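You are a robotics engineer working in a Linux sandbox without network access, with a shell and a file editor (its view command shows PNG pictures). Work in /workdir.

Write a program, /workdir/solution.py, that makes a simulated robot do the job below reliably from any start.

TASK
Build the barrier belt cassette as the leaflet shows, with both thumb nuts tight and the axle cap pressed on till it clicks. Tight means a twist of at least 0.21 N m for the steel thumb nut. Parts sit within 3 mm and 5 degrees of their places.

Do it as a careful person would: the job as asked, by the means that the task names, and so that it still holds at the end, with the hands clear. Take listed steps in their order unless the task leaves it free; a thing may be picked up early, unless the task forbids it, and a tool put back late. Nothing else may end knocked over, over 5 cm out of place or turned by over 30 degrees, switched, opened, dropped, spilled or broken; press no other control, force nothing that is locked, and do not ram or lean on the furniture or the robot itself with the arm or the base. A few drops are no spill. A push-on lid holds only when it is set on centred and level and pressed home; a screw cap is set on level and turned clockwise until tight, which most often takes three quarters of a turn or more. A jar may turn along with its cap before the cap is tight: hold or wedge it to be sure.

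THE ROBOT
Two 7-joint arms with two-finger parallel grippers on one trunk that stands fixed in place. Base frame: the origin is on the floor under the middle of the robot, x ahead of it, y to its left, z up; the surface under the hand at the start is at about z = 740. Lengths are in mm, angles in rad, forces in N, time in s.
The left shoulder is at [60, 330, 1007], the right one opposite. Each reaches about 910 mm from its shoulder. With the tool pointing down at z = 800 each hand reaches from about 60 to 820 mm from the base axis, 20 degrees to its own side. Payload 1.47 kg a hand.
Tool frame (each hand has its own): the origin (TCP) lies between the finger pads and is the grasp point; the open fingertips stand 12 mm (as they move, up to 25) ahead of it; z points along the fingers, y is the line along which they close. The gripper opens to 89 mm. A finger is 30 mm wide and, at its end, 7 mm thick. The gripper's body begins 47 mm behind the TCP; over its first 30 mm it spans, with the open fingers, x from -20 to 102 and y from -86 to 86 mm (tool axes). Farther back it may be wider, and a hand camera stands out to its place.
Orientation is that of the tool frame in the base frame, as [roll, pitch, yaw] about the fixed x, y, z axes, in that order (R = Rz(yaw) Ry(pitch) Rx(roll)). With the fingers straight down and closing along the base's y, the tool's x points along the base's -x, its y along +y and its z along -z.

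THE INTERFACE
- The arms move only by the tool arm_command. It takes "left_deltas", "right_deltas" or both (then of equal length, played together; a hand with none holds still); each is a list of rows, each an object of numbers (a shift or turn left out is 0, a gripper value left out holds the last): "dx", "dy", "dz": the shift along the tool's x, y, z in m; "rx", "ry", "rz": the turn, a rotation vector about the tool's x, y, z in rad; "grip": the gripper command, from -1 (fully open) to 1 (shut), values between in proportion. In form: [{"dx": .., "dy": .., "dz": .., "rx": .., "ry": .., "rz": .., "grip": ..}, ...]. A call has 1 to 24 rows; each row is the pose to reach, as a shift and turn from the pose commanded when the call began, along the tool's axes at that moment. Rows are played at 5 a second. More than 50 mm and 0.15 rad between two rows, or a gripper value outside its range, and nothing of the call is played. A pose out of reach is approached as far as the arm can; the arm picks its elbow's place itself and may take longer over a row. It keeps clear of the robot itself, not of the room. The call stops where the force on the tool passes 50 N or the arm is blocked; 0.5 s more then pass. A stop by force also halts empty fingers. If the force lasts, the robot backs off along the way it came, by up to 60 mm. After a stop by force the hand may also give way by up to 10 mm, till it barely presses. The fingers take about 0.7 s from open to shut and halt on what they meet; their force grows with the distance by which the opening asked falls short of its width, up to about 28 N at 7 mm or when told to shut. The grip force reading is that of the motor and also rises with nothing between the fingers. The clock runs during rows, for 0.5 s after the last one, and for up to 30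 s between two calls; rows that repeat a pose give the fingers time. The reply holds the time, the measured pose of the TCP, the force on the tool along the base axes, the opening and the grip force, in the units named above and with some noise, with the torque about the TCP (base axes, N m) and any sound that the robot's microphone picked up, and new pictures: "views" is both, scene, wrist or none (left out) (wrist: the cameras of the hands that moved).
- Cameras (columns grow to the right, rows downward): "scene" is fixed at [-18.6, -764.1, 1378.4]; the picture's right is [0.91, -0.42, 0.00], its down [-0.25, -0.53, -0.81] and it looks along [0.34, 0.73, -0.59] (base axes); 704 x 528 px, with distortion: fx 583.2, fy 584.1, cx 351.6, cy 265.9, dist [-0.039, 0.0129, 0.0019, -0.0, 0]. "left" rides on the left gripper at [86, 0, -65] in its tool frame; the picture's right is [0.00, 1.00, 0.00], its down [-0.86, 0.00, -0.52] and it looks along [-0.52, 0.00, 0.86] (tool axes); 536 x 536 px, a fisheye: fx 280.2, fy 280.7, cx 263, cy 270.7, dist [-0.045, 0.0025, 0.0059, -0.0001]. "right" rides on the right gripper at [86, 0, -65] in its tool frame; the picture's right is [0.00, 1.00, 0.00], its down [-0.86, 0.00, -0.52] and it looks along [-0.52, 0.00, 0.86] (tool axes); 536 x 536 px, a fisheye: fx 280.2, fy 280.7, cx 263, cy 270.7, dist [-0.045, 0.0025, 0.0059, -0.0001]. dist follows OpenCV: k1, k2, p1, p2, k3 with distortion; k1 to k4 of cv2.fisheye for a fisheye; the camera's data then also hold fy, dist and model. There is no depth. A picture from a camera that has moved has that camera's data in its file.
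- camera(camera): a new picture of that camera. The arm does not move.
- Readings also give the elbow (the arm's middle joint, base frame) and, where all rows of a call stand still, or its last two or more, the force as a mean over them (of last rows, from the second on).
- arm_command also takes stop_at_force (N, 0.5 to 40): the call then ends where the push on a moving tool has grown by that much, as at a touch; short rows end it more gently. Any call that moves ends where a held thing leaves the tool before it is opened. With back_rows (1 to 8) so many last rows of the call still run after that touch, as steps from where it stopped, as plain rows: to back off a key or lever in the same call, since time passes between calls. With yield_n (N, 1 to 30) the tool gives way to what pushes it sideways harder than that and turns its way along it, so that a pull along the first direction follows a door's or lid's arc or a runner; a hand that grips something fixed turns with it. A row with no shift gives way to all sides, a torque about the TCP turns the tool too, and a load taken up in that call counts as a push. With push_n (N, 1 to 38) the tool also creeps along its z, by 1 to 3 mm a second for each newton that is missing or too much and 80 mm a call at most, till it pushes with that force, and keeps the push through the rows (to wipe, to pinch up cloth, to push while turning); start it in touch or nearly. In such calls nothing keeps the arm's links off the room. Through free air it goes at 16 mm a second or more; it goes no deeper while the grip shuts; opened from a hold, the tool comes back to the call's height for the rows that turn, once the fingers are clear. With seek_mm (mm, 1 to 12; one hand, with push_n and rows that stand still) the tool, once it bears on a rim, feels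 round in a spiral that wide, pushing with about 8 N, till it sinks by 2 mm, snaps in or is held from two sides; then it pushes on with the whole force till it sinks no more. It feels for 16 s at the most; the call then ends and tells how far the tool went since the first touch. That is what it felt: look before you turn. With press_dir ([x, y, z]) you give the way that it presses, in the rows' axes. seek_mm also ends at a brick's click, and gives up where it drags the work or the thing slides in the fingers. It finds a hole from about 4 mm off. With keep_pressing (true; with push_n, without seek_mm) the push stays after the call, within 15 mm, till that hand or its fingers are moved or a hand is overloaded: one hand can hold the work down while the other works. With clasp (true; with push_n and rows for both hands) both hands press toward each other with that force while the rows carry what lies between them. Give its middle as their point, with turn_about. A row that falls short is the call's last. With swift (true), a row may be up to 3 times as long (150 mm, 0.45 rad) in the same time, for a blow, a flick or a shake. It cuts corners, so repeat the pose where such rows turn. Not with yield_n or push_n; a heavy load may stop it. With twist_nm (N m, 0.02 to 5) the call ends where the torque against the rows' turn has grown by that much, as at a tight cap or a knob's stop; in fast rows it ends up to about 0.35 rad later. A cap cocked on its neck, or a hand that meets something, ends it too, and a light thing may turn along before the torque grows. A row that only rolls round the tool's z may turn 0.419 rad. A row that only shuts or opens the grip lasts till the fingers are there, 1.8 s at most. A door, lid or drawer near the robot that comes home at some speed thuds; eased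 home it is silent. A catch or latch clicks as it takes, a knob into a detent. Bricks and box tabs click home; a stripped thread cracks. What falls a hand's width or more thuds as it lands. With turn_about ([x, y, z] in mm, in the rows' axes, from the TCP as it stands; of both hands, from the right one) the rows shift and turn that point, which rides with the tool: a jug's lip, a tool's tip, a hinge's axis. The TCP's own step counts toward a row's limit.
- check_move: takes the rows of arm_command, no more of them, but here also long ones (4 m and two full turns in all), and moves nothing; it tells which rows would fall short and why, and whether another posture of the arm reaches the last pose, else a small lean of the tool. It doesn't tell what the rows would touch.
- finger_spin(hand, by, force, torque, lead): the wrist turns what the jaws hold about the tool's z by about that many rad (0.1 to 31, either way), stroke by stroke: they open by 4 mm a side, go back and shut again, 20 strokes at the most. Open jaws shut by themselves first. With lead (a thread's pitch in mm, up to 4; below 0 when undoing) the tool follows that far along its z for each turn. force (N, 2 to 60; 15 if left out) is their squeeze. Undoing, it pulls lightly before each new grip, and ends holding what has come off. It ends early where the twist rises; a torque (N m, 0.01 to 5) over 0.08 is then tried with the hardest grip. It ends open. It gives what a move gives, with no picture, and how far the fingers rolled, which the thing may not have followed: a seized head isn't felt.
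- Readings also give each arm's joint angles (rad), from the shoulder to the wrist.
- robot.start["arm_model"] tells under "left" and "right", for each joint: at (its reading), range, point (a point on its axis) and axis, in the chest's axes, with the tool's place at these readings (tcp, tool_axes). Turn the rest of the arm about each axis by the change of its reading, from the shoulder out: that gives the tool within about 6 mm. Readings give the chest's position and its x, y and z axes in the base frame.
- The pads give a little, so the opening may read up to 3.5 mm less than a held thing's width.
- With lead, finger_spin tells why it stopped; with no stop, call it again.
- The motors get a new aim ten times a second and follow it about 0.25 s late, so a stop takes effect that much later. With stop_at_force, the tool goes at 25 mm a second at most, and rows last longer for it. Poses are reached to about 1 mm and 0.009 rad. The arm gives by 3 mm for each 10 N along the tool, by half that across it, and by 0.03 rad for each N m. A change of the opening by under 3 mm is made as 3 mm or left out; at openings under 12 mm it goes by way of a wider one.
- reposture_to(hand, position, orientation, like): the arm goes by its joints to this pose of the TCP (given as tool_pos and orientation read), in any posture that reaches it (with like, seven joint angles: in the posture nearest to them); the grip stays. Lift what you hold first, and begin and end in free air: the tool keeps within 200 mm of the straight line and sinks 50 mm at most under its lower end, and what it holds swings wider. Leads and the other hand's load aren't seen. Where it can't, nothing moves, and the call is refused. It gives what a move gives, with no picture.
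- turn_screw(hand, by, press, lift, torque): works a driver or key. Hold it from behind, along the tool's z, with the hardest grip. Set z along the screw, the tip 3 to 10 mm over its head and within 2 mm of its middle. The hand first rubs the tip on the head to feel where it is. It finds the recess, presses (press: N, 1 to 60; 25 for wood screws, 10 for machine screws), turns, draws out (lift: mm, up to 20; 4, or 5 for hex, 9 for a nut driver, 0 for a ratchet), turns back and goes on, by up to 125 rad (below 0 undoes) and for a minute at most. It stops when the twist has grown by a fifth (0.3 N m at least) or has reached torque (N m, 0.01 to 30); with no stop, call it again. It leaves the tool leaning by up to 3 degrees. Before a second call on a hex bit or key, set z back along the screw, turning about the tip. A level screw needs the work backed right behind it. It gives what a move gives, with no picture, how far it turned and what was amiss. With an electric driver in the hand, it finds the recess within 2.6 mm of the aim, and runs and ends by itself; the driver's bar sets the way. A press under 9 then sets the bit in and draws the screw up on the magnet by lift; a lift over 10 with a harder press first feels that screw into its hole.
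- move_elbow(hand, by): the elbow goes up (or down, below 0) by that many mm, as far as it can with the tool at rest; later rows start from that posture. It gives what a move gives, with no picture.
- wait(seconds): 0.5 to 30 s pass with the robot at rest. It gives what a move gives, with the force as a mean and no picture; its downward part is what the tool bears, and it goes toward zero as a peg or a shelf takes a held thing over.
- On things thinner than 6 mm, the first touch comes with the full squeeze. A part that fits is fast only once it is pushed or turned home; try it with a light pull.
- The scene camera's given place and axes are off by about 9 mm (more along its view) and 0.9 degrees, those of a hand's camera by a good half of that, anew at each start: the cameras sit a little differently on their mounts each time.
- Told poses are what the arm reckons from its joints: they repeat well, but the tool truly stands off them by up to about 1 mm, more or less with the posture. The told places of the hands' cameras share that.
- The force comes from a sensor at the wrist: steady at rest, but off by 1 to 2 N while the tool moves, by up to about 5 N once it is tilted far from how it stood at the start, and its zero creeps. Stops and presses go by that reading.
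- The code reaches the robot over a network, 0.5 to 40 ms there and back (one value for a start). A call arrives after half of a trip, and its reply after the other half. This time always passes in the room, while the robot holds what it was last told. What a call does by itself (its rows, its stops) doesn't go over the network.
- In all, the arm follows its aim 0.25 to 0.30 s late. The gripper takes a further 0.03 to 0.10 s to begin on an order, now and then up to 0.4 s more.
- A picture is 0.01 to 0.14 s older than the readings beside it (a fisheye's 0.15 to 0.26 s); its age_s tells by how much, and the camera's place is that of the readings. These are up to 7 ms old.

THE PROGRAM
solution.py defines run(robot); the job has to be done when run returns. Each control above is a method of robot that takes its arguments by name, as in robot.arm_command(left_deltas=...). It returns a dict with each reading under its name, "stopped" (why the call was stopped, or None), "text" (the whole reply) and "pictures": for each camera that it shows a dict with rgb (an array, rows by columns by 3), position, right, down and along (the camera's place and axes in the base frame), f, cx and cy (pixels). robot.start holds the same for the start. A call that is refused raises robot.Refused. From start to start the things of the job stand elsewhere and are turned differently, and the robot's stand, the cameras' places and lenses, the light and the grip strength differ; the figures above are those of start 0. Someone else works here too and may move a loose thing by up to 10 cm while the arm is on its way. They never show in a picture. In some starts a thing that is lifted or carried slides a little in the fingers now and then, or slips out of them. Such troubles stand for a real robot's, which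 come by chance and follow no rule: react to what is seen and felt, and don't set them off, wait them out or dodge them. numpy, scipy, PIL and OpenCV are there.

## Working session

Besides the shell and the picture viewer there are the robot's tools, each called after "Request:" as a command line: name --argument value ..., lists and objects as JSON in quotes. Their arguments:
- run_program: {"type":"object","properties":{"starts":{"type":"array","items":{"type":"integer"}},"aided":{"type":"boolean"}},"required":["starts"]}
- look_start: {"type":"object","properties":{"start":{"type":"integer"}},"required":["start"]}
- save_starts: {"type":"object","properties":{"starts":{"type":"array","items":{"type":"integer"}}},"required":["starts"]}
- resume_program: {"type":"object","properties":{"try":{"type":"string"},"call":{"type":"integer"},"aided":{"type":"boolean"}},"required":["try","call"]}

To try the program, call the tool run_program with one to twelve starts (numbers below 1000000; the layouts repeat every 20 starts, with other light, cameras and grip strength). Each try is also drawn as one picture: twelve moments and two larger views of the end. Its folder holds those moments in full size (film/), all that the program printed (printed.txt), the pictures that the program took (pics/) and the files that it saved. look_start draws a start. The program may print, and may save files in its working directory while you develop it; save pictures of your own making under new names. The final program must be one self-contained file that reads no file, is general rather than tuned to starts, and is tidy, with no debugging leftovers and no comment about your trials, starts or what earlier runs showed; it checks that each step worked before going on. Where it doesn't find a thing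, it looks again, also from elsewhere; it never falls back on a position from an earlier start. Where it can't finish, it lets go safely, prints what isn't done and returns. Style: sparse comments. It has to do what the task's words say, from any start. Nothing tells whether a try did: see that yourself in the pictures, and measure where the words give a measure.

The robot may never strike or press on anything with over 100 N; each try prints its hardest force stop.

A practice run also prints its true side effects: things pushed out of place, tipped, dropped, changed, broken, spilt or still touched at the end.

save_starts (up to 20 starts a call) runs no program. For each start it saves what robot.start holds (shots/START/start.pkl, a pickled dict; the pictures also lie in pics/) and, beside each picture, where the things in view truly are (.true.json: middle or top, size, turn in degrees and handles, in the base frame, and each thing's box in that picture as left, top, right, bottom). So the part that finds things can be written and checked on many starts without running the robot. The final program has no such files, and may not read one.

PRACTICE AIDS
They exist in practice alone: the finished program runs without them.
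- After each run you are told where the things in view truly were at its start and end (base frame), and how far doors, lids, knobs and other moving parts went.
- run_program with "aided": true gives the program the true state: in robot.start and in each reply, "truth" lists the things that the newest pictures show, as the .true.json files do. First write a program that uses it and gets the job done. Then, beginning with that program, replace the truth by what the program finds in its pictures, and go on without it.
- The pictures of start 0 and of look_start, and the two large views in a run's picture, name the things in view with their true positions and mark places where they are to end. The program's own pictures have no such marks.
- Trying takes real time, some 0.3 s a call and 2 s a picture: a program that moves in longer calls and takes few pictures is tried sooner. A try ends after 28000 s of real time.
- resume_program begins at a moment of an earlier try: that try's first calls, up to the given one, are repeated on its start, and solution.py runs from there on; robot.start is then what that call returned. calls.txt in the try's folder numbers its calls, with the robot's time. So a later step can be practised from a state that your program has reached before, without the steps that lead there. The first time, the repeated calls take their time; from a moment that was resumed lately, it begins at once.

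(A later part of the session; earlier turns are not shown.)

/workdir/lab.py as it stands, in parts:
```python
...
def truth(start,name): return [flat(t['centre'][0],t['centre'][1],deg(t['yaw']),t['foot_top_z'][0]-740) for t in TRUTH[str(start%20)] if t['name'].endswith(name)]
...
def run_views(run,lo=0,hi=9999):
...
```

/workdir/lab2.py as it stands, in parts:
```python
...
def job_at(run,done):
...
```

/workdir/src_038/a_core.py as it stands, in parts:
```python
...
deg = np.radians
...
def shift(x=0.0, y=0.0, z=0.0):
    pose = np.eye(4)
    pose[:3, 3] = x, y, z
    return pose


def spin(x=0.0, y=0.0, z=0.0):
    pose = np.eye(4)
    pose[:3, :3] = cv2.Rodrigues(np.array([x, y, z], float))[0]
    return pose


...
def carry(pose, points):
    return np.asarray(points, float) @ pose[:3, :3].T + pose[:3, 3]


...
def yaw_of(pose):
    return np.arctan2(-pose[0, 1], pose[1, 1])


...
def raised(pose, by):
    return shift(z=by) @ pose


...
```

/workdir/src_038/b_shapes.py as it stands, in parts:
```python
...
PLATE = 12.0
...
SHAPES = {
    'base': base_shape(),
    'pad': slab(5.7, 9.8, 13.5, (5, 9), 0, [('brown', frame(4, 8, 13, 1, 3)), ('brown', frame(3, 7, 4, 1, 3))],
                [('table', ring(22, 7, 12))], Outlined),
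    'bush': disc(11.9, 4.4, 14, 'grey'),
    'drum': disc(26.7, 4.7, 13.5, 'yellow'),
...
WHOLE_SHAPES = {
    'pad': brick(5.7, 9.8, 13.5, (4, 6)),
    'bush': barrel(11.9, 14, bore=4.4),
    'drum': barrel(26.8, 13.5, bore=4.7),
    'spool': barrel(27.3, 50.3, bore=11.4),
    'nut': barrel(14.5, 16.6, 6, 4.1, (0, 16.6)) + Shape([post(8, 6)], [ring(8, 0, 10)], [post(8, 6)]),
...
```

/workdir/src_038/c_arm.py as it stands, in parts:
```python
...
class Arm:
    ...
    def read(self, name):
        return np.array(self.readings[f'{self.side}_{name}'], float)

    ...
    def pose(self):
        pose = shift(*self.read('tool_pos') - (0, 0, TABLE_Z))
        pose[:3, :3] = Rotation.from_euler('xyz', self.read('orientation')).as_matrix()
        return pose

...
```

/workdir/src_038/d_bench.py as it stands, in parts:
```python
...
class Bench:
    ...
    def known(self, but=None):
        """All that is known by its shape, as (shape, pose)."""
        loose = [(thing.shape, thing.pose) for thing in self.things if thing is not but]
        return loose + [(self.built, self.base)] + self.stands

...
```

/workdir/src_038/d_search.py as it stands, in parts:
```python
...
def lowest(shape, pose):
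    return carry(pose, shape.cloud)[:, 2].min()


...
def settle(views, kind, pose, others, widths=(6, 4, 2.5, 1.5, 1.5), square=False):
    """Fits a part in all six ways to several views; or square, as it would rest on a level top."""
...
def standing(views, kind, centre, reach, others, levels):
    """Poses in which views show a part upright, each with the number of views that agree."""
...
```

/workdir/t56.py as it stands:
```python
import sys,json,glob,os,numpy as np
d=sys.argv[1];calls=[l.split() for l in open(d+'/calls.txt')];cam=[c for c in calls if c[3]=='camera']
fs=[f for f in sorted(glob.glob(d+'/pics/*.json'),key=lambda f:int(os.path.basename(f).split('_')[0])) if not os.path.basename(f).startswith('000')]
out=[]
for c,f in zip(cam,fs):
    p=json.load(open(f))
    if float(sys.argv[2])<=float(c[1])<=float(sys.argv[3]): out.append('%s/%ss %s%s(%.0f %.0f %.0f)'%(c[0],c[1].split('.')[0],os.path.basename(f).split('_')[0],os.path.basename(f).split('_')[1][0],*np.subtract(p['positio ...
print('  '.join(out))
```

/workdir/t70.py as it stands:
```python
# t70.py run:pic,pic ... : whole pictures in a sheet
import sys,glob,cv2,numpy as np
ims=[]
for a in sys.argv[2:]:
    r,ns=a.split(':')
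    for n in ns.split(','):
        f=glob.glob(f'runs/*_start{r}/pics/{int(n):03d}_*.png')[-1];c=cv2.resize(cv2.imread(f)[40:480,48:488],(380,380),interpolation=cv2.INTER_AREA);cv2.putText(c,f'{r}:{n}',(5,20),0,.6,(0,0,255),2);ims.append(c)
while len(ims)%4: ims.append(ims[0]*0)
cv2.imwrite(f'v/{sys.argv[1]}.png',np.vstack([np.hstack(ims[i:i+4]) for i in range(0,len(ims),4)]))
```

```bash
cd /workdir && tail -3 runs/040_start303/log.txt; cat lab.py lab2.py; python3 - <<'E'
for l in open('/workdir/runs/040_start303/truth.txt'):
    c,t=eval(l)
    if c in (470,499,529,586,620,677,708) or 460<c<471: print(c,[(x['centre'],x['yaw'],x['tilt']) for x in t if 'panel' in x['name'] and 'stand' not in x['name']])
E
cat runs/040_start303/views.txt | cut -c1-20 | tr '\n' ' '
```

```text
[704]   lowered 10.37 10.00 [ 3.16 -1.27 -0.22]
[708]   base (548.0 36.3 0.0 @-170.1) 0.70 (547.8 36.4 -0.1 @-170.0)
[708]   seated (0.0 -1.3 -0.6 @-0.2) 0.45 1.00
import glob,os,json,time,pickle
exec(''.join(open(f'/workdir/src/{n}.py').read() for n in ('a_core','b_shapes','b_vision','c_arm','d_bench','d_search')))
from geo import save
TRUTH=json.load(open('/workdir/truth20.json'))
NOM=shift(86,0,-65);NOM[:3,:3]=Rotation.from_matrix(np.array([[0,1,0],[-.8548,0,-.5189],[-.5189,0,.8548]]).T).as_matrix()
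class FakeArm:
    def __init__(s,side): s.side=side;s.mount=np.eye(4);s.gain=1;s.gap=88.8;s.pose=np.eye(4)
def views(folder,gap=88.8):
    arms={k:FakeArm(k) for k in ('left','right')};out={'left':[],'right':[]}
    for f in sorted(glob.glob(folder+'/pics/*.png')):
        n=os.path.basename(f)[:-4];side=n.split('_')[1]
        if side=='scene' or n.startswith('000'): continue
        p=json.load(open(f[:-4]+'.json'));p['rgb']=cv2.imread(f)[...,::-1]
        v=View(p,arms[side]);v.hand=v.told@inverse(NOM);v.name=n;out[side].append(v)
    return out
def truth(start,name): return [flat(t['centre'][0],t['centre'][1],deg(t['yaw']),t['foot_top_z'][0]-740) for t in TRUTH[str(start%20)] if t['name'].endswith(name)]
def show(v,things,s=3,box=None,pad=12):
    P=[]
    for shape,pose in things:
        e=shape.edges(carry(inverse(pose),v.eye[:3,3]));p=carry(pose,e[:,:3]);P.append(v.project(p[v.shows(p,things)]))
    uv=np.vstack(P) if P else np.zeros((0,2))
    if box is None: box=np.r_[np.maximum(uv.min(0)-pad,0),np.minimum(uv.max(0)+pad,535)].astype(int)
    box=np.array(box)
    im=cv2.resize(v.image[box[1]:box[3],box[0]:box[2]].clip(0,255).astype(np.uint8),None,fx=s,fy=s,interpolation=cv2.INTER_CUBIC)
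    for p in uv: cv2.circle(im,tuple(int(a) for a in ((p-box[:2]+.5)*s-.5)*16),16,(255,0,255),-1,cv2.LINE_AA,4)
    return im
def tile(ims,name='v/c1.png',cols=4,size=None):
    if size: ims=[cv2.resize(i,None,fx=size/max(i.shape[:2]),fy=size/max(i.shape[:2]),interpolation=cv2.INTER_AREA) for i in ims]
    h=max(i.shape[0] for i in ims);w=max(i.shape[1] for i in ims)
    ims=[np.pad(i,((0,h-i.shape[0]),(0,w-i.shape[1]),(0,0))) for i in ims]
    while len(ims)%cols: ims.append(ims[0]*0)
    save('/workdir/'+name,np.vstack([np.hstack(ims[i:i+cols]) for i in range(0,len(ims),cols)]))
np.set_printoptions(precision=2,suppress=True,linewidth=160)
def run_views(run,lo=0,hi=9999):
    folder=f'/workdir/runs/{run}' if os.path.isdir(f'/workdir/runs/{run}') else sorted(glob.glob(f'/workdir/runs/{run}*'))[0]
    meta=[eval(l) for l in open(folder+'/views.txt')]
    files=[f for f in sorted(glob.glob(folder+'/pics/*.png'),key=lambda f:int(os.path.basename(f).split('_')[0])) if not os.path.basename(f).startswith('000')][-len(meta):]
    out={}
    for (call,side,gap,pose,mount),f in zip(meta,files):
        if not lo<=call<=hi: continue
        a=FakeArm(side);a.gap=gap;a.pose=np.array(pose);a.mount=np.array(mount)
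        p=json.load(open(f[:-4]+'.json'));p['rgb']=cv2.imread(f)[...,::-1]
        try: out[call]=View(p,a)
        except Failed: print('no table',call)
    return out
def pic(v,box=(0,0,536,536),s=1): return show(v,[],s,box)
def built(n):
    b=SHAPES['base']
    for st in STEPS[:n]: b=b+SHAPES[st.kind].moved(st.seat)
    return b
def ringfit(vs,x,y,r,z,solid):
    sh=Shape([solid],[ring(r,z,24)])
    pl=lambda v: shift(x+v[0],y+v[1],v[2])@np.diag([1+v[3]/r,1+v[3]/r,1,1])
    val,sup=fit([Sighting(v,sh,pl) for v in vs],(2,2,2,1),(2,1.5,1.5,1.5))
    print('   r %.2f z %.2f at %.2f %.2f'%(r+val[3],z+val[2],x+val[0],y+val[1]),sup)
from lab import *
import glob
import lab;exec(open("/workdir/src/e_job.py").read(),lab.__dict__);from lab import *
def log(*items):
    print(' '.join('(%.1f %.1f %.1f @%.1f)'%(*i[:3,3],np.degrees(yaw_of(i))) if isinstance(i,np.ndarray) and i.shape==(4,4) else '%.2f'%i if isinstance(i,float) else str(i) for i in items))
class R:
    start={f'{s}_{n}':v for s in ('left','right') for n,v in (('tool_pos',[400,0,1000]),('orientation',[3.14,0,0]),('finger_gap',88))}
def job_at(run,done):
    s=pickle.load(open(glob.glob(f'/workdir/runs/{run}/state{done:02d}.pkl')[0],'rb'));job=Job(R);b=job.bench
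    for a,m in zip(job.arms,s['mounts']): a.mount,a.aside,a.wall=(*m,450)[:3]
    job.busy,b.base,b.clutter=job.arms[s['busy']],s['base'],s['clutter'].astype(float)
    b.table,b.stands=s['table'],[(Shape([Solid(*x) for x in sh],[]),p) for sh,p in s['stands']]
    b.things=[Thing(*t) for t in s['things']];b.todo=[STEPS[i] for i in s['left']]
    for i,step in enumerate(STEPS):
        if i not in s['left']: b.built+=SHAPES[step.kind].moved(step.seat)
    return job
def lay(kind,rot,x=400,y=0,z=0):
    sh=WHOLE_SHAPES[kind];p=shift(x,y)@rot@shift(*-middle_of(sh));return Thing(kind,raised(p,z-lowest(sh,p)))
tl=lambda t:np.degrees(np.arctan2(t[2,0],-t[2,2])).round()
lab.log=log
461 [([555.0, -200.0, 798.0], 0.0, 0), ([555.0, -250.0, 798.0], 0.0, 0), ([560.0, -300.0, 805.0], -1.0, 13)]
464 [([555.0, -200.0, 798.0], 0.0, 0), ([555.0, -250.0, 798.0], 0.0, 0), ([560.0, -300.0, 805.0], -1.0, 13)]
467 [([555.0, -200.0, 798.0], 0.0, 0), ([555.0, -250.0, 798.0], 0.0, 0), ([560.0, -300.0, 805.0], -1.0, 13)]
470 [([555.0, -200.0, 798.0], 0.0, 0), ([555.0, -250.0, 798.0], 0.0, 0), ([560.0, -300.0, 805.0], -1.0, 13)]
499 [([555.0, -200.0, 798.0], 0.0, 0), ([554.0, -250.0, 798.0], 0.0, 0), ([560.0, -300.0, 805.0], -1.0, 13)]
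529 [([600.0, 46.0, 798.0], -80.0, 0), ([554.0, -250.0, 798.0], 0.0, 0), ([560.0, -300.0, 805.0], -1.0, 13)]
586 [([600.0, 46.0, 798.0], -80.0, 0), ([554.0, -249.0, 798.0], 0.0, 0), ([550.0, -300.0, 804.0], 0.0, 11)]
620 [([600.0, 46.0, 798.0], -80.0, 0), ([557.0, -16.0, 798.0], 10.0, 0), ([549.0, -300.0, 804.0], 0.0, 11)]
677 [([600.0, 46.0, 798.0], -80.0, 0), ([557.0, -16.0, 798.0], 10.0, 0), ([557.0, -299.0, 805.0], 1.0, 12)]
708 [([600.0, 46.0, 798.0], -80.0, 0), ([557.0, -16.0, 798.0], 10.0, 0), ([493.0, 30.0, 804.0], -80.0, 10)]
(445, 'right', 14.1, (448, 'right', 14.1, (454, 'right', 0.0,  (461, 'right', 88.7, (464, 'right', 88.7, (467, 'right', 88.7, (470, 'right', 88.7, (474, 'right', 13.7, (477, 'right', 13.7, (483, 'right', 0.0,  (490, 'right', 88.7, (493, 'right', 88.7, (496, 'right', 88.7, (499, 'right', 88.7, (503, 'right', 13.7, (506, 'right', 13.7, (513, 'right', 4.0,  (524, 'right', 10.1, (529, 'right', 14.1, (532, 'right', 14.1, (539, 'right', 4.0,  (545, 'right', 4.0,  (551, 'right', 4.0,  (555, 'right', 4.0,  (559, 'right', 4.0,  (561, 'right', 4.0,  (569, 'right', 4.0,  (577, 'right', 88.7, (580, 'right', 88.7, (583, 'right', 88.7, (586, 'right', 88.7, (590, 'right', 13.7, (593, 'right', 13.7, (600, 'right', 4.0,  (615, 'right', 10.1, (620, 'right', 14.1, (623, 'right', 14.1, (630, 'right', 4.0,  (636, 'right', 4.0,  (642, 'right', 4.0,  (646, 'right', 4.0,  (650, 'right', 4.0,  (652, 'right', 4.0,  (660, 'right', 4.0,  (668, 'right', 88.7, (671, 'right', 88.7, (674, 'right', 88.3, (677, 'right', 88.3, (681, 'right', 14.4, (684, 'right', 14.4, (691, 'right', 4.0,  (697, 'right', 4.0,  (708, 'right', 10.1, 
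```

```bash
cd /workdir && cat src/b_vision.py; sed -n 1,100p src/b_shapes.py
```

```text
# Vision

TEAL = np.float32([113, 150, 152])
MID_TABLE = np.array(list(product(range(280, 570, 10), range(-450, 310, 10), [0])), float)


def ramp(value, zero, one):
    return np.clip((value - zero) / (one - zero), 0, 1)


def sample(image, pixels):
    rows = pixels.reshape(len(pixels), -1, 2).astype(np.float32)
    values = cv2.remap(image, rows, None, cv2.INTER_LINEAR)
    return values.reshape(pixels.shape[:-1] + image.shape[2:])


class View:
    """One picture of a hand camera."""

    def __init__(self, picture, arm):
        self.arm, self.hand, self.gap = arm, arm.pose, arm.gap
        self.told = shift(*np.subtract(picture['position'], (0, 0, TABLE_Z)))
        axes = np.array([picture['right'], picture['down'], picture['along']], float).T
        self.told[:3, :3] = Rotation.from_matrix(axes).as_matrix()
        self.focal = np.array([picture['f'], picture['fy']])
        self.centre = np.array([picture['cx'], picture['cy']])
        self.lens = np.r_[picture['dist'][::-1], 1]
        self.image = cv2.GaussianBlur(np.asarray(picture['rgb'], np.float32), (0, 0), 0.6)
        if arm.gain is None:
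            # A camera's brightness and colour cast are taken from its first look at the table.
            arm.gain = TEAL / np.median(sample(self.image, self.project(MID_TABLE[self.shows(MID_TABLE)])), 0)
        self.image *= arm.gain
        self.colours = self.classify()

    @property
    def eye(self):
        return self.told @ self.arm.mount

    def classify(self):
        """How well each pixel matches each colour, judged against the table's own."""
        red, green, blue = cv2.split(np.log(cv2.GaussianBlur(self.image, (0, 0), 0.7) + 8))
        warm, cool, light = red - green, blue - green, np.maximum(red, green)
        table = (warm < -0.13) & (cool - warm > 0.1) & (cool < 0.2) & (light > 4)
        if table.sum() < 500:
            raise Failed('the table is not in view')
        teal = np.median(warm[table])
        warm, cool, light = warm - teal, cool - np.median(cool[table]), light - np.median(light[table])
        return {
            'table': ramp(warm, 0.18, 0.11) * ramp(abs(cool), 0.17, 0.09) * ramp(light, -0.9, -0.7),
            'grey': ramp(warm, 0.1, 0.18) * ramp(warm, 0.5, 0.4) * ramp(abs(cool), 0.2, 0.13) * ramp(light, -0.7, -0.5),
            'brown': ramp(warm, 0.34, 0.44) * ramp(warm, 0.9, 0.8) * ramp(cool, -0.1, -0.17) * ramp(cool, -0.58, -0.45),
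            'yellow': ramp(cool, -0.35, -0.5),
            'red': ramp(warm, 0.75, 0.95),
            'blue': ramp(cool, 0.15, 0.28),
            'dark': ramp(light, -0.1, -0.5),
        }

    def pixels(self, seen):
        """Projects points given in the camera's frame."""
        off = np.hypot(seen[..., 0], seen[..., 1]) + 1e-9
        angle = np.arctan2(off, seen[..., 2])
        return seen[..., :2] * (angle * np.polyval(self.lens, angle ** 2) / off)[..., None] * self.focal + self.centre

    def project(self, points):
        return self.pixels(carry(inverse(self.eye), points))

    def inside(self, pixels):
        size = self.image.shape[0]
        off = pixels - size / 2
        return (np.abs(off).max(-1) < size / 2 - 5) & (np.linalg.norm(off, axis=-1) < 0.53 * size)

    def shows(self, points, things=()):
        """Which points are in the picture and hidden neither by the hand nor by the (shape, pose) things."""
        eye = self.eye[:3, 3]
        shown = self.inside(self.project(points))
        for solids, pose, margin in [(gripper(self.gap)[:-2], self.hand, 0.8)] + [
                (shape.solids, pose, -0.15) for shape, pose in things]:
            local = inverse(pose)
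            shown &= ~blocked(carry(local, points), carry(local, eye), solids, margin)
        return shown

    def nearest_edges(self, seen, width):
        """For model edges in the camera's frame: the picture's edge next to each, its normal, and if there is one."""
        at = self.pixels(seen[:, :3])
        along = self.pixels(seen[:, :3] + 0.1 * seen[:, 3:]) - at
        along /= np.linalg.norm(along, axis=1, keepdims=True) + 1e-9
        across = along[:, ::-1] * (-1, 1)
        offsets = np.arange(-width - 1.5, width + 1.51, 0.25)
        lanes = at[:, None] + offsets[:, None] * across[:, None]
        profile = sum(sample(self.image, lanes + step * along[:, None]) for step in (-1, 0, 1)) / 3
        slope = np.linalg.norm(profile[:, 6:] - profile[:, :-6], axis=2)
        before, middle, after = slope[:, :-2], slope[:, 1:-1], slope[:, 2:]
        offsets = offsets[4:-4]
        merit = ((middle >= before) & (middle > after)) * middle * np.exp(-0.5 * (offsets / width) ** 2)
        best = np.arange(len(at)), merit.argmax(1)
        bend = np.minimum(before[best] - 2 * middle[best] + after[best], -1e-6)
        offset = offsets[best[1]] + 0.125 * np.clip((before[best] - after[best]) / bend, -2, 2)
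        return at + offset[:, None] * across, across, merit.max(1) > 11


Sighting = namedtuple('Sighting', 'view shape place others', defaults=[()])


def fit(sightings, spread, widths=(4, 2.5, 1.5, 1.5), start=None):
    """Fits values, with the given spread about zero, so that each sighting's shape at place(values) lies on
    the picture's edges. Returns them and, for each sighting, the share of its edges that were found."""
    spread = np.array(spread, float)
    values = np.zeros(len(spread)) if start is None else np.array(start, float)
    for width in widths:
        pairs = []
        for view, shape, place, others in sightings:
            pose = place(values)
            edges = shape.edges(carry(inverse(pose), view.eye[:3, 3]))
            edges = edges[view.shows(carry(pose, edges[:, :3]), [(shape, pose), *others])]
            if len(edges) < 6:
                return values, np.zeros(len(sightings))
            lens = inverse(view.eye)
            pairs.append((view, place, lens, edges[:, :3], *view.nearest_edges(move_edges(lens @ pose, edges), width)))

        def misses(trial):
            return [((view.pixels(carry(lens @ place(trial), points)) - target) * across).sum(1)
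                    for view, place, lens, points, target, across, _ in pairs]

        found = np.concatenate([pair[-1] for pair in pairs])
        miss = np.concatenate(misses(values))
        slopes = np.array([np.concatenate(misses(values + step)) - miss for step in np.diag(spread * 0.01)]).T / 0.01
        change = np.zeros(len(values))
        for scale in np.geomspace(width, max(0.35, width / 6), 6):
            weight = found / (1 + ((miss + slopes @ change) / scale) ** 2) / max(0.6, width / 3) ** 2
            change = -np.linalg.solve(slopes.T @ (weight[:, None] * slopes) + np.eye(len(values)),
                                      slopes.T @ (weight * miss) + values / spread)
        values = values + change * spread
    return values, np.array([np.mean(pair[-1] & (np.abs(miss) < 0.9)) for pair, miss in zip(pairs, misses(values))])


def refine(view, shape, pose, others=(), spread=(5, 5, 0.1, 0.5), widths=(4, 2.5, 1.5, 1.5)):
    """Fits x, y, yaw and height of a standing thing."""
    def place(values):
        return pose @ flat(*values)
    values, support = fit([Sighting(view, shape, place, others)], spread, widths)
    return place(values), support[0]


def colour_match(view, shape, pose, others=()):
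    """The worst share of a group of the shape's spots that have their colour."""
    shares = [1.0]
    for groups, hiding, unseen in ((shape.spots, others, 0.0), (shape.ground, [(shape, pose), *others], 1.0)):
        for colour, spots in groups:
            points = carry(pose, spots[:, :3])
            points = points[view.shows(points, hiding)]
            enough = len(points) >= len(spots) / 3
            shares.append(sample(view.colours[colour], view.project(points)).mean() if enough else unseen)
    return min(shares)


def candidates(view, shape, around, reach, yaws, step=2.0, count=4):
    """The likeliest poses of a standing shape within reach of a pose, by edge directions and colours."""
    edges = np.vstack(shape.rims)
    edges = edges[np.abs(edges[:, 5]) < 0.5][::len(edges) // 130 + 1]
    spots = shape.spots + shape.ground
    probes = [(None, edges, 1)] + [(colour, points, 1 / len(spots)) for colour, points in spots]
    inner = int(reach / step)
    border = int(max(np.hypot(*points[:, :2].T).max() for _, points, _ in probes) / step) + 2
    axis = np.arange(-inner - border, inner + border + 1) * step
    grid = np.stack(np.meshgrid(axis, axis, [0], indexing='ij'), -1)[:, :, 0] + around[:3, 3]
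    planes, layers = {}, {}

    def layer(z, channel):
        if z not in planes:
            pixels = view.project(grid + (0, 0, z))
            scale = step * view.focal[0] / max(view.eye[2, 3] - around[2, 3] - z, 50)
            image = np.log(sample(cv2.GaussianBlur(view.image, (0, 0), 0.4 * scale), pixels) + 20)
            dx, dy = np.gradient(image, axis=(0, 1))
            tensor = np.dstack([(dx * dx - dy * dy).sum(2), 2 * (dx * dy).sum(2)])
            tensor *= (view.inside(pixels) / ((dx * dx + dy * dy).sum(2) + 0.012))[..., None]
            planes[z] = pixels, cv2.GaussianBlur(tensor, (0, 0), 0.6)
        if (z, channel) not in layers:
            pixels, tensor = planes[z]
            layers[z, channel] = (sample(view.colours[channel], pixels) if channel in view.colours else
                                  tensor @ np.float32([-np.cos(channel * TURN / 12), -np.sin(channel * TURN / 12)]))
        return layers[z, channel]

    scores = np.zeros((len(yaws), 2 * inner + 1, 2 * inner + 1), np.float32)
    for score, yaw in zip(scores, yaws):
        for colour, part, weight in probes:
            total = np.zeros_like(score)
            for x, y, z, tx, ty, _ in move_edges(spin(z=yaw), part):
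                i, j = border + round(x / step), border + round(y / step)
                channel = colour or round(np.arctan2(ty, tx) * 12 / np.pi) % 12
                total += layer(round(z), channel)[i:i + len(score), j:j + len(score)]
            score += total * (weight / len(part))
    best, found = scores.max(0), []
    for _ in range(count):
        i, j = np.unravel_index(best.argmax(), best.shape)
        x, y, z = grid[border + i, border + j]
        found.append((flat(x, y, yaws[scores[:, i, j].argmax()], z), best[i, j]))
        cv2.circle(best, (int(j), int(i)), int(16 / step), -1, -1)
    return found


def best_quarter(views, shape, pose):
    """Settles which way round a nearly square thing stands."""
    turns = [pose @ spin(z=quarter * TURN / 4) for quarter in range(4)]
    return max(turns, key=lambda turned: sum(refine(view, shape, turned, widths=(1.5,))[1] for view in views))


def calibrate(views, far_views, shape, around):
    """Finds how the camera sits on its mount from views of one thing. Returns the thing's pose and support."""
    arm = views[0].arm
    poses = [candidates(view, shape, around, 36, np.arange(120) * TURN / 120, count=1)[0][0] for view in views]
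    poses = [refine(view, shape, pose, spread=(5, 5, 0.05, 10), widths=(5, 4, 3, 2))[0]
             for view, pose in zip(views, poses)]
    terms = np.vstack([np.c_[np.eye(3)[:, :2], -view.told[:3, :3]] for view in views])
    x, y, *offset = np.linalg.lstsq(terms, np.concatenate([pose[:3, 3] for pose in poses]), rcond=None)[0]
    arm.mount = shift(*offset)
    pose = best_quarter(views, shape, flat(x, y, yaw_of(poses[0])))

    def placer(eye):
        return lambda values: eye @ inverse(nudge(values)) @ inverse(eye) @ pose @ flat(*values[6:])

    for used in (views, views + [view for view in far_views if apart(view.eye, pose) < 330]):
        values, support = fit([Sighting(view, shape, placer(view.eye)) for view in used],
                              (3, 3, 3, 0.01, 0.01, 0.01, 3, 3, 0.05), (3, 2, 1.5, 1.5))
        arm.mount, pose = arm.mount @ nudge(values), pose @ flat(*values[6:])
    return pose, support[:len(views)].min()


# Shapes

Solid = namedtuple('Solid', 'x y low high half_x half_y round')


def post(radius, high, low=0.0, x=0.0, y=0.0):
    return Solid(x, y, low, high, radius, radius, True)


def block(half_x, half_y, high, low=0.0, x=0.0, y=0.0):
    return Solid(x, y, low, high, half_x, half_y, False)


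def ring(radius, z, count=16, x=0.0, y=0.0):
    """Edge points round a level circle, as rows of place and direction."""
    angle = (np.arange(count) + 0.5) * TURN / count
    cos, sin = np.cos(angle), np.sin(angle)
    return np.c_[x + radius * cos, y + radius * sin, np.full(count, z), -sin, cos, np.zeros(count)]


def line(start, end, count):
    start, way = np.array(start, float), np.subtract(end, start)
    share = (np.arange(count)[:, None] + 1) / (count + 1)
    return np.c_[start + share * way, np.tile(way / np.linalg.norm(way), (count, 1))]


def frame(half_x, half_y, z, count_x, count_y, x=0.0, y=0.0):
    corners = [(x + a * half_x, y + b * half_y, z) for a, b in ((-1, -1), (1, -1), (1, 1), (-1, 1), (-1, -1))]
    return np.vstack([line(corners[i], corners[i + 1], (count_x, count_y)[i % 2]) for i in range(4)])


def move_edges(pose, edges):
    return np.c_[carry(pose, edges[:, :3]), edges[:, 3:] @ pose[:3, :3].T]


@dataclass
class Shape:
    """A thing in its own frame: its bulk, its edges, its round flanks, and the colours on and around it."""
    solids: list
    rims: list
    flanks: list = field(default_factory=list)
    spots: list = field(default_factory=list)
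    ground: list = field(default_factory=list)

    def __add__(self, other):
        return Shape(self.solids + other.solids, self.rims + other.rims, self.flanks + other.flanks,
                     self.spots + other.spots, self.ground + other.ground)

    def moved(self, pose):
        """Its bulk and edges after a shift and quarter turns about z."""
        def move(solid):
            x, y, low = carry(pose, (solid.x, solid.y, solid.low))
            halves = np.abs(pose[:2, :2]) @ (solid.half_x, solid.half_y)
            return Solid(x, y, low, solid.high + pose[2, 3], *halves, solid.round)
        return Shape([move(solid) for solid in self.solids], [move_edges(pose, rim) for rim in self.rims],
                     [move(solid) for solid in self.flanks])

    @property
    def height(self):
        return max(solid.high for solid in self.solids)

    def skin(self, pitch):
        """Points on its sides and tops."""
        points = []
        for x, y, low, high, half_x, half_y, is_round in self.solids:
            for scale, bottom in ((1, low), (0.5, high), (0, high)):
                a, b = scale * half_x + 0.01, scale * half_y + 0.01
                for z in np.linspace(high, bottom, int(np.ceil((high - bottom) / pitch)) + 1):
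                    points.append(ring(a, z, 4 * int(2 * a / pitch) + 4, x, y) if is_round else
                                  frame(a, b, z, int(2.5 * a / pitch) + 1, int(2.5 * b / pitch) + 1, x, y))
        return np.vstack(points)[:, :3]

    @cached_property
    def cloud(self):
        return self.skin(8)

    def edges(self, eye):
        edges = list(self.rims)
        for solid in self.flanks:
            x, y = eye[0] - solid.x, eye[1] - solid.y
            spread = np.arccos(min(1, solid.half_x / np.hypot(x, y)))
            for angle in np.arctan2(y, x) + np.array([-spread, spread]):
                at = solid.x + solid.half_x * np.cos(angle), solid.y + solid.half_x * np.sin(angle)
                edges.append(line((*at, solid.low), (*at, solid.high), int((solid.high - solid.low) / 11) + 2))
        return np.vstack(edges)


class Outlined(Shape):
    """A shape whose faces look too much alike to show the edges between them."""

    def edges(self, eye):
        edges = super().edges(eye)
        rays = edges[:, :3] - eye
        aside = np.cross(edges[:, 3:], rays)
        aside *= 0.6 / np.linalg.norm(aside, axis=1, keepdims=True)
        inner = np.all([blocked(edges[:, :3] + rays + side * aside, eye, self.solids, 0) for side in (-1, 1)], 0)
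        return edges[~inner]
```

```bash
cd /workdir && cat > t71.py <<'E'
from lab2 import *
V=run_views('040_start303');job=job_at('040_start303',12);b=job.bench
allp=[t for t in b.things if t.kind=='panel']
for calls,y,gone in (((461,464,467,470),-300,()),((490,493,496,499),-250,()),((577,580,583,586),-300,(-200,)),((668,671,674,677),-300,(-200,-250))):
    vs=[V[c] for c in calls];me=min(allp,key=lambda t:abs(t.pose[1,3]-y))
    others=[(s,p) for s,p in b.known(me) if not (s is SHAPES['panel'] and any(abs(p[1,3]-g)<10 for g in gone))]
    up=standing(vs,'panel',me.pose,230,others,(0,PLATE));ag=[p for c,p in up if c>1][:1]
    print(calls,[(c,p[:3,3].round(),np.degrees(yaw_of(p)).round()) for c,p in up][:5])
    for a in (-12,0,12):
        p=ag[0]@shift(z=92)@spin(y=deg(a))@shift(z=-92)
        p=raised(p,PLATE-lowest(WHOLE_SHAPES['panel'],p))
        t=settle(vs,'panel',p,others)
        print('  ',a,carry(t.pose,(0,0,46)),'tilt %.1f'%np.degrees(np.arccos(t.pose[2,2])),t.pose[:3,2],'merit %.2f'%t.merit,np.round(getattr(t,'info',0),2))
E
python3 t71.py
```

```text
(461, 464, 467, 470) [(np.int64(2), array([ 551., -302.,   12.]), np.float64(174.0)), (np.int64(2), array([ 550., -299.,   12.]), np.float64(173.0)), (np.int64(2), array([ 552., -300.,   12.]), np.float64(5.0)), (np.int64(1), array([ 552., -298.,   12.]), np.float64(1.0))]
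   -12 [ 547.18 -299.48   62.82] tilt 8.3 [0.14 0.01 0.99] merit 0.24 [ 0.3   0.9   1.    1.    4.    0.   15.93  0.51]
   0 [ 559.43 -299.74   65.05] tilt 12.9 [-0.22  0.    0.97] merit 0.78 [ 0.91  1.    1.    1.    4.    0.   11.98  0.65]
   12 [ 559.44 -299.74   65.06] tilt 12.9 [-0.22  0.    0.97] merit 0.78 [ 0.91  1.    1.    1.    4.    0.   12.01  0.65]
(490, 493, 496, 499) [(np.int64(3), array([ 554., -250.,   12.]), np.float64(0.0)), (np.int64(4), array([ 554., -249.,   12.]), np.float64(0.0)), (np.int64(3), array([ 554., -252.,   12.]), np.float64(4.0)), (np.int64(2), array([ 553., -247.,   12.]), np.float64(0.0)), (np.int64(1), array([ 541., -251.,   12.]), np.float64(174.0))]
   -12 [ 554.02 -249.67   67.09] tilt 0.3 [-0.  0.  1.] merit 0.66 [ 0.86  0.94  1.    1.    4.    0.   20.97  0.43]
   0 [ 553.98 -249.01   63.89] tilt 1.6 [-0.    0.03  1.  ] merit 0.52 [ 0.67  0.97  1.    1.    4.    0.   17.8   0.43]
   12 [ 554.   -249.67   67.07] tilt 0.3 [-0.  0.  1.] merit 0.66 [ 0.86  0.94  1.    1.    4.    0.   20.97  0.43]
(577, 580, 583, 586) [(np.int64(3), array([ 542., -299.,   12.]), np.float64(173.0)), (np.int64(3), array([ 542., -302.,   12.]), np.float64(176.0)), (np.int64(1), array([ 540., -201.,   12.]), np.float64(-0.0)), (np.int64(3), array([ 542., -299.,   12.]), np.float64(175.0)), (np.int64(0), array([ 534., -292.,    0.]), np.float64(5.0))]
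   -12 [ 542.35 -298.83   66.05] tilt 1.4 [-0.02  0.01  1.  ] merit 0.35 [ 0.42  0.95  1.    1.    4.    0.   19.24  0.55]
   0 [ 542.3  -298.71   66.68] tilt 1.6 [-0.02  0.02  1.  ] merit 0.37 [ 0.46  0.94  1.    1.    4.    0.   19.88  0.55]
   12 [ 549.21 -299.57   64.01] tilt 10.7 [-0.19 -0.    0.98] merit 0.76 [ 0.89  1.    1.    1.    4.    0.   12.09  0.64]
(668, 671, 674, 677) [(np.int64(1), array([ 543., -200.,   12.]), np.float64(0.0)), (np.int64(3), array([ 548., -301.,   12.]), np.float64(6.0)), (np.int64(3), array([ 548., -299.,   12.]), np.float64(174.0)), (np.int64(3), array([ 549., -302.,   12.]), np.float64(176.0)), (np.int64(0), array([ 502., -278.,   12.]), np.float64(90.0))]
   -12 [ 556.46 -299.14   64.73] tilt 12.2 [-0.21 -0.01  0.98] merit 0.80 [ 0.89  1.    1.    1.    4.    0.   12.11  0.7 ]
   0 [ 556.45 -299.14   64.72] tilt 12.2 [-0.21 -0.01  0.98] merit 0.80 [ 0.89  1.    1.    1.    4.    0.   12.08  0.7 ]
   12 [ 545.42 -299.31   61.88] tilt 6.5 [ 0.11 -0.    0.99] merit 0.27 [ 0.32  0.91  1.    1.    4.    0.   15.6   0.57]
```

```bash
cd /workdir && python3 - <<'E'
import glob,re,numpy as np
out=[]
for f in glob.glob('runs/0[2-4]*/log.txt'):
    kind=None;prev=''
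    for l in open(f):
        m=re.match(r'\[(\d+)\] (\d+) (\w+) ',l)
        if m: kind=m[3]
        m=re.match(r'\[(\d+)\]   seated \((.*)\) (\S+) (\S+)',l)
        if m and kind=='panel' and '  base' in prev: out.append((float(m[3]),float(m[4]),m[2],f[5:-8],m[1]))
        prev=l
out.sort();print(len(out));[print(o) for o in out[:22]];print(np.percentile([o[0] for o in out],(10,25,50,90)))
E
grep -n "'tighten'\|def tighten" -A10 src/e_job.py | head -14; sed -n 568,586p runs/039_start306/calls.txt | tr '\n' ';'; python3 t70.py sheet 306:615,623,642,645,648,651,719,722
```

```text
134
(0.0, 0.0, '0.0 0.0 0.0 @0.0', '025_start15', '616')
(0.02, 0.0, '0.2 -0.0 -0.0 @0.0', '028_start16', '705')
(0.08, 0.0, '0.0 -0.2 -0.6 @-0.1', '028_start16', '761')
(0.11, 0.0, '0.0 -0.0 -0.0 @0.3', '028_start16', '1224')
(0.14, 0.0, '1.2 0.5 -0.0 @2.4', '027_start16', '677')
(0.21, 0.03, '0.1 0.0 -0.5 @-0.2', '029_start43', '567')
(0.21, 1.0, '-0.9 0.2 -2.4 @1.7', '025_start19', '1277')
(0.22, 0.74, '1.2 -0.4 -0.4 @-3.1', '025_start0', '927')
(0.23, 0.35, '0.1 0.2 -0.3 @-3.1', '025_start6', '725')
(0.24, 0.12, '0.0 -0.5 -0.2 @0.1', '028_start16', '620')
(0.24, 0.66, '-0.4 -0.1 0.8 @-0.4', '025_start0', '885')
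(0.26, 0.0, '-1.2 -0.3 0.9 @-6.0', '027_start16', '619')
(0.28, 0.01, '-0.1 0.2 -1.1 @-5.0', '027_start16', '777')
(0.28, 0.72, '-0.3 0.5 -0.9 @-0.5', '025_start0', '801')
(0.28, 0.74, '-0.6 -0.1 -0.7 @-0.2', '025_start0', '843')
(0.29, 0.14, '0.3 0.3 -1.8 @-0.5', '025_start15', '688')
(0.29, 0.69, '-0.9 -0.3 -0.9 @3.7', '025_start15', '495')
(0.3, 0.73, '0.8 -0.4 -2.2 @-1.2', '025_start0', '955')
(0.31, 0.74, '1.4 -0.2 0.6 @-2.9', '025_start0', '675')
(0.34, 0.0, '2.5 0.9 2.8 @3.0', '028_start16', '1153')
(0.36, 0.55, '-0.1 1.5 -1.4 @2.0', '025_start16', '620')
(0.38, 0.0, '0.4 -0.9 -5.6 @3.1', '038_start36', '449')
[0.28  0.465 0.645 0.827]
507:    def tighten(self, move):
508-        arm = move.arm
509-        for _ in range(6):
510-            reply = arm.call('finger_spin', hand=arm.side, by=31, force=15, torque=0.27, lead=1.25)
511-            arm.resync()
512-            log('  spun', inverse(self.bench.base) @ arm.pose @ move.held, arm.gap)  #DEV
513-            if 'torque asked' in reply['text']:
514-                return
515-        raise Failed('it does not get tight')
516-
517-    def press(self, move):
568 1145.5 s camera;569 1147.3 s arm_command;570 1148.7 s arm_command;571 1149.7 s arm_command;572 1152.8 s arm_command;573 1171.3 s finger_spin;574 1173.4 s finger_spin;575 1175.5 s finger_spin;576 1177.6 s finger_spin;577 1179.7 s finger_spin;578 1181.8 s finger_spin;579 1183.1 s arm_command;580 1185.5 s arm_command;581 1186.7 s arm_command;582 1188.1 s arm_command;583 1191.8 s reposture_to;584 1192.8 s arm_command;585 1193.6 s arm_command;586 1193.6 s camera;
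```

View /workdir/v/sheet.png

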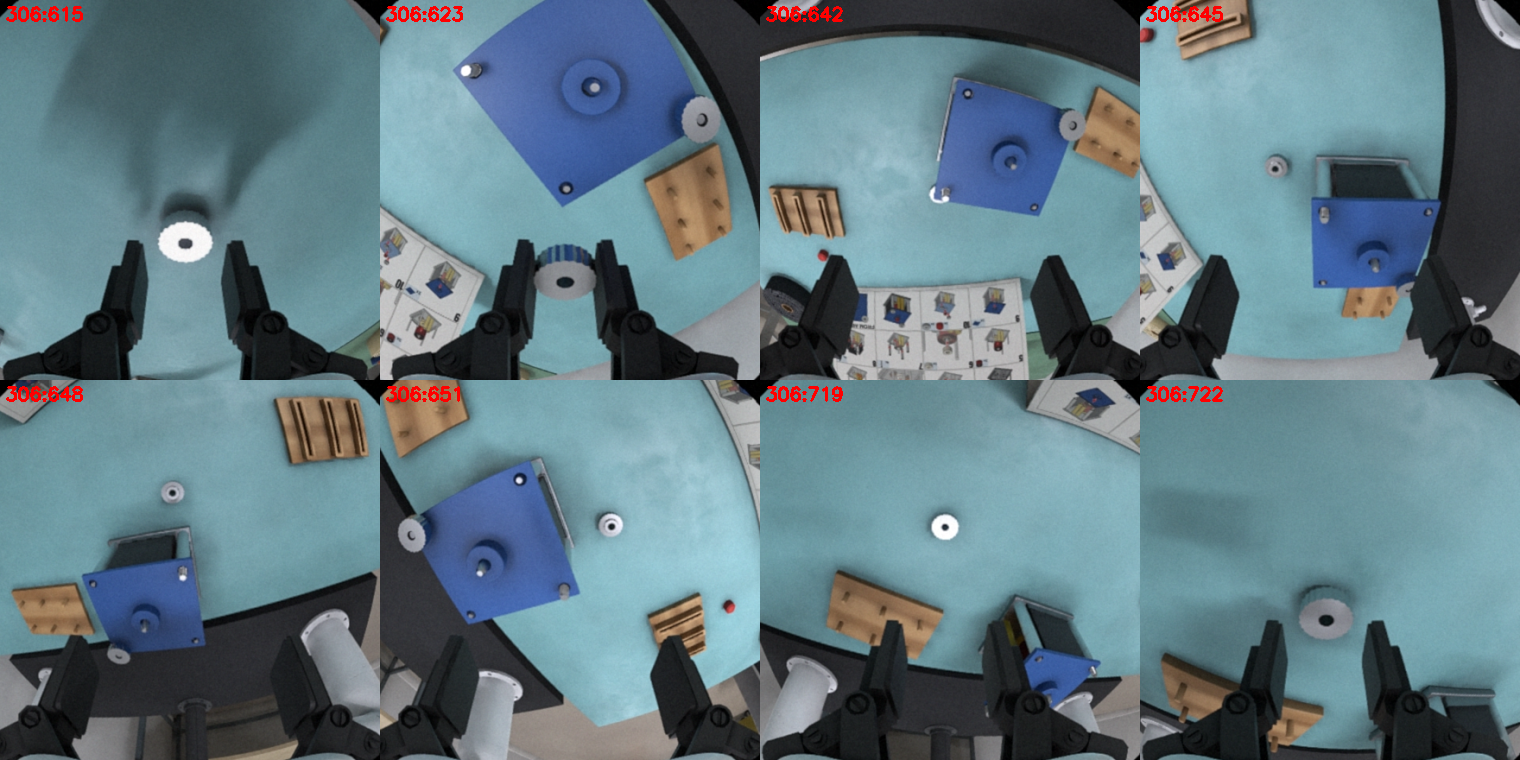

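```bash
cd /workdir && cat > solution.py <<'E'
def run(robot):
    print(robot.start['text'][:1500])
    robot.camera(camera='left')
    r = robot.finger_spin(hand='left', by=31, force=15, torque=0.27, lead=1.25)
    print(r['text'][:1500])
    robot.camera(camera='left')
E
```

```text
(no output)
```

Request:
resume_program --try "039_start306" --call 572 --aided true

```text
start 306: the program ran to its end; ended at 1171 s after 3 calls; force stops 0; side effects: none; picture: runs/041_start306/film.png
truly, at the start (base frame, mm): cassette base middle [302.0, -49.0, 809.0], turned 173.0 degrees; nylon bush middle [518.0, 26.0, 747.0], turned 48.0 degrees; nylon bush middle [607.0, -410.0, 747.0], turned 102.0 degrees; spring drum middle [357.0, -288.0, 747.0], turned -10.0 degrees; red belt spool middle [541.0, -149.0, 765.0], turned 8.0 degrees; brake pad middle [414.0, -86.0, 747.0], turned -106.0 degrees; brake pad middle [422.0, -177.0, 747.0], turned -157.0 degrees; corner pillar middle [261.0, 240.0, 799.0], turned -101.0 degrees; corner pillar middle [250.0, 186.0, 799.0], turned -101.0 degrees; corner pillar middle [320.0, 228.0, 799.0], turned -101.0 degrees; corner pillar middle [309.0, 174.0, 799.0], turned -101.0 degrees; belt roller middle [240.0, 132.0, 796.0], turned -101.0 degrees; belt roller middle [299.0, 120.0, 796.0], turned -101.0 degrees; wall panel middle [455.0, -300.0, 798.0], turned 0.0 degrees; wall panel middle [455.0, -350.0, 798.0], turned 0.0 degrees; wall panel middle [455.0, -400.0, 798.0], turned 0.0 degrees
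truly, at the end (base frame, mm): cassette base middle [301.0, -49.0, 809.0], turned 173.0 degrees; spring drum middle [302.0, -49.0, 773.0], turned -35.0 degrees; red belt spool middle [302.0, -48.0, 805.0], turned 136.0 degrees; corner pillar middle [344.0, -104.0, 799.0], turned -93.0 degrees; corner pillar middle [260.0, 7.0, 799.0], turned -4.0 degrees; corner pillar middle [357.0, -6.0, 799.0], turned 27.0 degrees; corner pillar middle [247.0, -91.0, 799.0], turned -48.0 degrees; belt roller middle [319.0, 1.0, 796.0], turned -48.0 degrees; belt roller middle [298.0, 4.0, 796.0], turned 27.0 degrees; wall panel middle [294.0, -101.0, 798.0], turned -7.0 degrees; wall panel middle [354.0, -55.0, 798.0], turned 82.0 degrees; wall panel middle [249.0, -41.0, 798.0], turned 83.0 degrees; cassette lid middle [302.0, -48.0, 855.0], turned 82.0 degrees; steel thumb nut middle [526.0, -134.0, 748.0], turned -132.0 degrees; steel thumb nut middle [259.0, 6.0, 859.0], turned -90.0 degrees; axle cap middle [562.0, -339.0, 748.0], turned 138.0 degrees
time_s: 1152.8
left_tool_pos: [342.9, -104.6, 892.6]
left_orientation: [-3.14, -0.005, -2.487]
left_contact_force: [0.3, 0.2, 0.1]
left_torque: [0.03, 0.11, 0.02]
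left_finger_gap: 30.1
left_grasp_force: 28.0
left_joint angles: [0.595, 0.26, 0.426, 1.965, -0.126, 0.941, -1.405]
left_elbow: [148.1, 244.1, 1277.9]
right_tool_pos: [389.9, -530.0, 1140.0]
right_orientation: [-3.14, 0.003, 0.0]
right_contact_force: [0.7, -0.1, -0.2]
right_torque: [0.03, 0.09, -0.02]
right_finger_gap: 10.1
right_grasp_force: 0.1
right_joint angles: [-0.55, -0.279, 0.003, 1.831, 0.002, 1.593, -0.546]
right_elbow: [34.0, -313.8, 1303.0]
left joints allow a turn about the tool's z of: [1.745, -4.538]
chest position: [-0.1, 0.2, 1006.9]
chest axes: [[1.0, 0.0, 0.0], [0.0, 1.0, 0.0], [0.0, 0.0, 1.0]]
stopped in row 11 (left hand): the force on the tool changed by as much as was asked; the commanded pose now lies on the row's line, as far along as the tool got
time_s: 1171.4
left_tool_pos: [342.4, -104.3, 890.6]
left_orientation: [3.142, -0.002, -0.394]
left_contact_force: [0.5, 0.1, 0.3]
left_mean force: [0.57, 0.12, 0.16]
left_torque: [0.0, 0.07, 0.02]
left_finger_gap: 0.0
left_grasp_force: 22.6
left_joint angles: [0.782, 0.244, 0.227, 1.97, -0.07, 0.932, 0.649]
left_elbow: [137.1, 237.1, 1279.2]
right_tool_pos: [389.9, -530.0, 1140.0]
right_orientation: [-3.14, 0.003, 0.0]
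right_contact_force: [0.6, -0.3, -0.3]
right_mean force: [0.58, -0.27, -0.2]
right_torque: [0.05, 0.08, -0.01]
right_finger_gap: 10.1
right_grasp_force: 0.1
right_joint angles: [-0.55, -0.279, 0.003, 1.831, 0.002, 1.593, -0.546]
right_elbow: [34.0, -313.8, 1303.0]
chest position: [-0.1, 0.2, 1006.9]
chest axes: [[1.0, 0.0, 0.0], [0.0, 1.0, 0.0], [0.0, 0.0, 1.0]]
heard: thud
fingers rolled: 1.047
strokes: 1
stopped: the grip shut on nothing
```

```bash
cd /workdir && cp final_v2.py solution.py; cat runs/041_start306/printed.txt | cut -c1-400; ls runs/041_start306/pics | tail; grep -h -B3 -A4 "enter" runs/038_start{213,222,21}/log.txt | grep -A5 -B1 "enter.*True 12[0-9]\.\|enter.*False 12[0-9]\." | grep "enter\|spun\|lowered" | tail -40 | cut -c1-150
```

```text
time_s: 1152.8
left_tool_pos: [342.9, -104.6, 892.6]
left_orientation: [-3.14, -0.005, -2.487]
left_contact_force: [0.3, 0.2, 0.1]
left_torque: [0.03, 0.11, 0.02]
left_finger_gap: 30.1
left_grasp_force: 28.0
left_joint angles: [0.595, 0.26, 0.426, 1.965, -0.126, 0.941, -1.405]
left_elbow: [148.1, 244.1, 1277.9]
right_tool_pos: [389.9, -530.0, 1140.0]
right_orientation: [-3.14, 0.003, 0.0]
right_contact_force: [0.7, -0.1, -0.2]
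right_torque: [0.03, 0.09, -0.02]
right_finger_gap: 10.1
right_grasp_force: 0.1
right_joint angles: [-0.55, -0.279, 0.003, 1.831, 0.002, 1.593, -0.546]
right_elbow: [34.0, -313.8, 1303.0]
left joints allow a turn about the tool's z of: [1.745, -4.538]
chest position: [-0.1, 0.2, 1006.9]
chest axes: [[1.0, 0.0, 0.0], [0.0, 1.0, 0.0], [0.0, 0.0, 1.0]]
stopped in row 11 (left hand): the force on the tool changed by as much as was asked; the commanded pose now lies on the row's line, as far along as the tool got
time_s: 1171.4
left_tool_pos: [342.4, -104.3, 890.6]
left_orientation: [3.142, -0.002, -0.394]
left_contact_force: [0.5, 0.1, 0.3]
left_mean force: [0.57, 0.12, 0.16]
left_torque: [0.0, 0.07, 0.02]
left_finger_gap: 0.0
left_grasp_force: 22.6
left_joint angles: [0.782, 0.244, 0.227, 1.97, -0.07, 0.932, 0.649]
left_elbow: [137.1, 237.1, 1279.2]
right_tool_pos: [389.9, -530.0, 1140.0]
right_orientation: [-3.14, 0.003, 0.0]
right_contact_force: [0.6, -0.3, -0.3]
right_mean force: [0.58, -0.27, -0.2]
right_torque: [0.05, 0.08, -0.01]
right_finger_gap: 10.1
right_grasp_force: 0.1
right_joint angles: [-0.55, -0.279, 0.003, 1.831, 0.002, 1.593, -0.546]
right_elbow: [34.0, -313.8, 1303.0]
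chest position: [-0.1, 0.2, 1006.9]
chest axes: [[1.0, 0.0, 0.0], [0.0, 1.0, 0.0], [0.0, 0.0, 1.0]]
heard: thud
fingers rolled: 1.047
strokes: 1
stopped: the grip shut on nothing
629_left.json
629_left.png
632_left.json
632_left.png
[585]   enter 0 0 True 122.01 [0.11 0.7  0.6 ] [ 0.07 -0.04  0.02]
[585]   lowered 122.01 109.50 [0.11 0.7  0.6 ]
[586]   spun (50.6 -47.4 118.6 @-145.0) 45.00
[611]   enter 0 0 True 121.40 [0.46 0.8  0.9 ] [0.11 0.02 0.  ]
[611]   lowered 121.40 109.50 [0.46 0.8  0.9 ]
[612]   spun (-47.7 49.4 117.4 @-175.1) 44.30
[532]   enter 0 0 True 121.74 [-0.19  0.38 -0.3 ] [ 0.07 -0.04  0.  ]
[532]   lowered 121.74 109.50 [-0.19  0.38 -0.3 ]
[533]   spun (47.4 -49.1 118.3 @-5.8) 44.40
[558]   enter 0 0 True 121.62 [-0.22  0.6  -0.1 ] [ 0.08 -0.06 -0.01]
[558]   lowered 121.62 109.50 [-0.22  0.6  -0.1 ]
[559]   spun (-50.0 47.6 119.1 @44.5) 44.90
[584]   enter 0 0 True 122.21 [0.12 0.39 0.1 ] [-0.02 -0.05 -0.03]
[584]   lowered 122.21 109.50 [0.12 0.39 0.1 ]
[585]   spun (50.1 -49.5 119.2 @165.4) 44.50
[610]   enter 0 0 True 121.72 [ 0.05  1.03 -0.4 ] [-0.07 -0.13 -0.02]
[610]   lowered 121.72 109.50 [ 0.05  1.03 -0.4 ]
[611]   spun (-49.5 48.9 119.0 @134.2) 44.50
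```

```bash
cd /workdir && python3 - <<'E'
import glob,re,numpy as np
out={'nut':[],'cap':[]}
for f in sorted(glob.glob('runs/0[1-4]*/log.txt')):
    kind=None;L=open(f).read().split('\n')
    for i,l in enumerate(L):
        m=re.match(r'\[(\d+)\] (\d+) (\w+) ',l)
        if m: kind=m[3]
        m=re.match(r'\[(\d+)\]   enter (\S+) (\S+) (\w+) (\S+) (.*)',l)
        if m and kind in out: out[kind].append((float(m[5]),m[4],m[2],m[3],f[5:-8],m[1],[x for x in L[i+1:i+5] if 'true' not in x][1][:70]))
for k,o in out.items():
    o.sort(reverse=True);print(k,len(o),'True',sum(x[1]=='True' for x in o),np.percentile([x[0] for x in o],(0,10,50,90,100)))
    for x in [x for x in o if x[1]=='False'][:24]: print('  ',x)
    print('   highest True',[x[0] for x in o if x[1]=='True'][:6])
E
python3 t56.py runs/039_start306 1120 1150; sed -n 560,572p runs/039_start306/calls.txt | tr '\n' ';'
```

```text
nut 62 True 61 [120.59  121.401 121.81  122.446 124.52 ]
   (124.52, 'False', '0', '0', '013_start0', '463', "[465]   spun (49.0 -48.1 121.0 @-95.5) 44.40 [0.  0.3 0.4] ['stopped',")
   highest True [124.49, 122.71, 122.53, 122.49, 122.49, 122.45]
cap 29 True 28 [133.08  133.654 134.17  135.202 135.4  ]
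   (135.29, 'False', '0', '0', '013_start0', '518', '[525]   pressed (385.2 32.4 167.1 @121.2) [-11.6 -12.1  37.8]')
   highest True [135.4, 135.36, 135.18, 134.74, 134.7, 134.63]
557/1121s 612l(431 453 274)  560/1129s 615l(430 453 119)  568/1145s 623l(306 -63 258)
560 1129.7 s camera;561 1132.2 s arm_command;562 1133.3 s arm_command;563 1134.7 s arm_command;564 1136.3 s arm_command;565 1141.7 s arm_command;566 1144.7 s arm_command;567 1145.5 s arm_command;568 1145.5 s camera;569 1147.3 s arm_command;570 1148.7 s arm_command;571 1149.7 s arm_command;572 1152.8 s arm_command;
```

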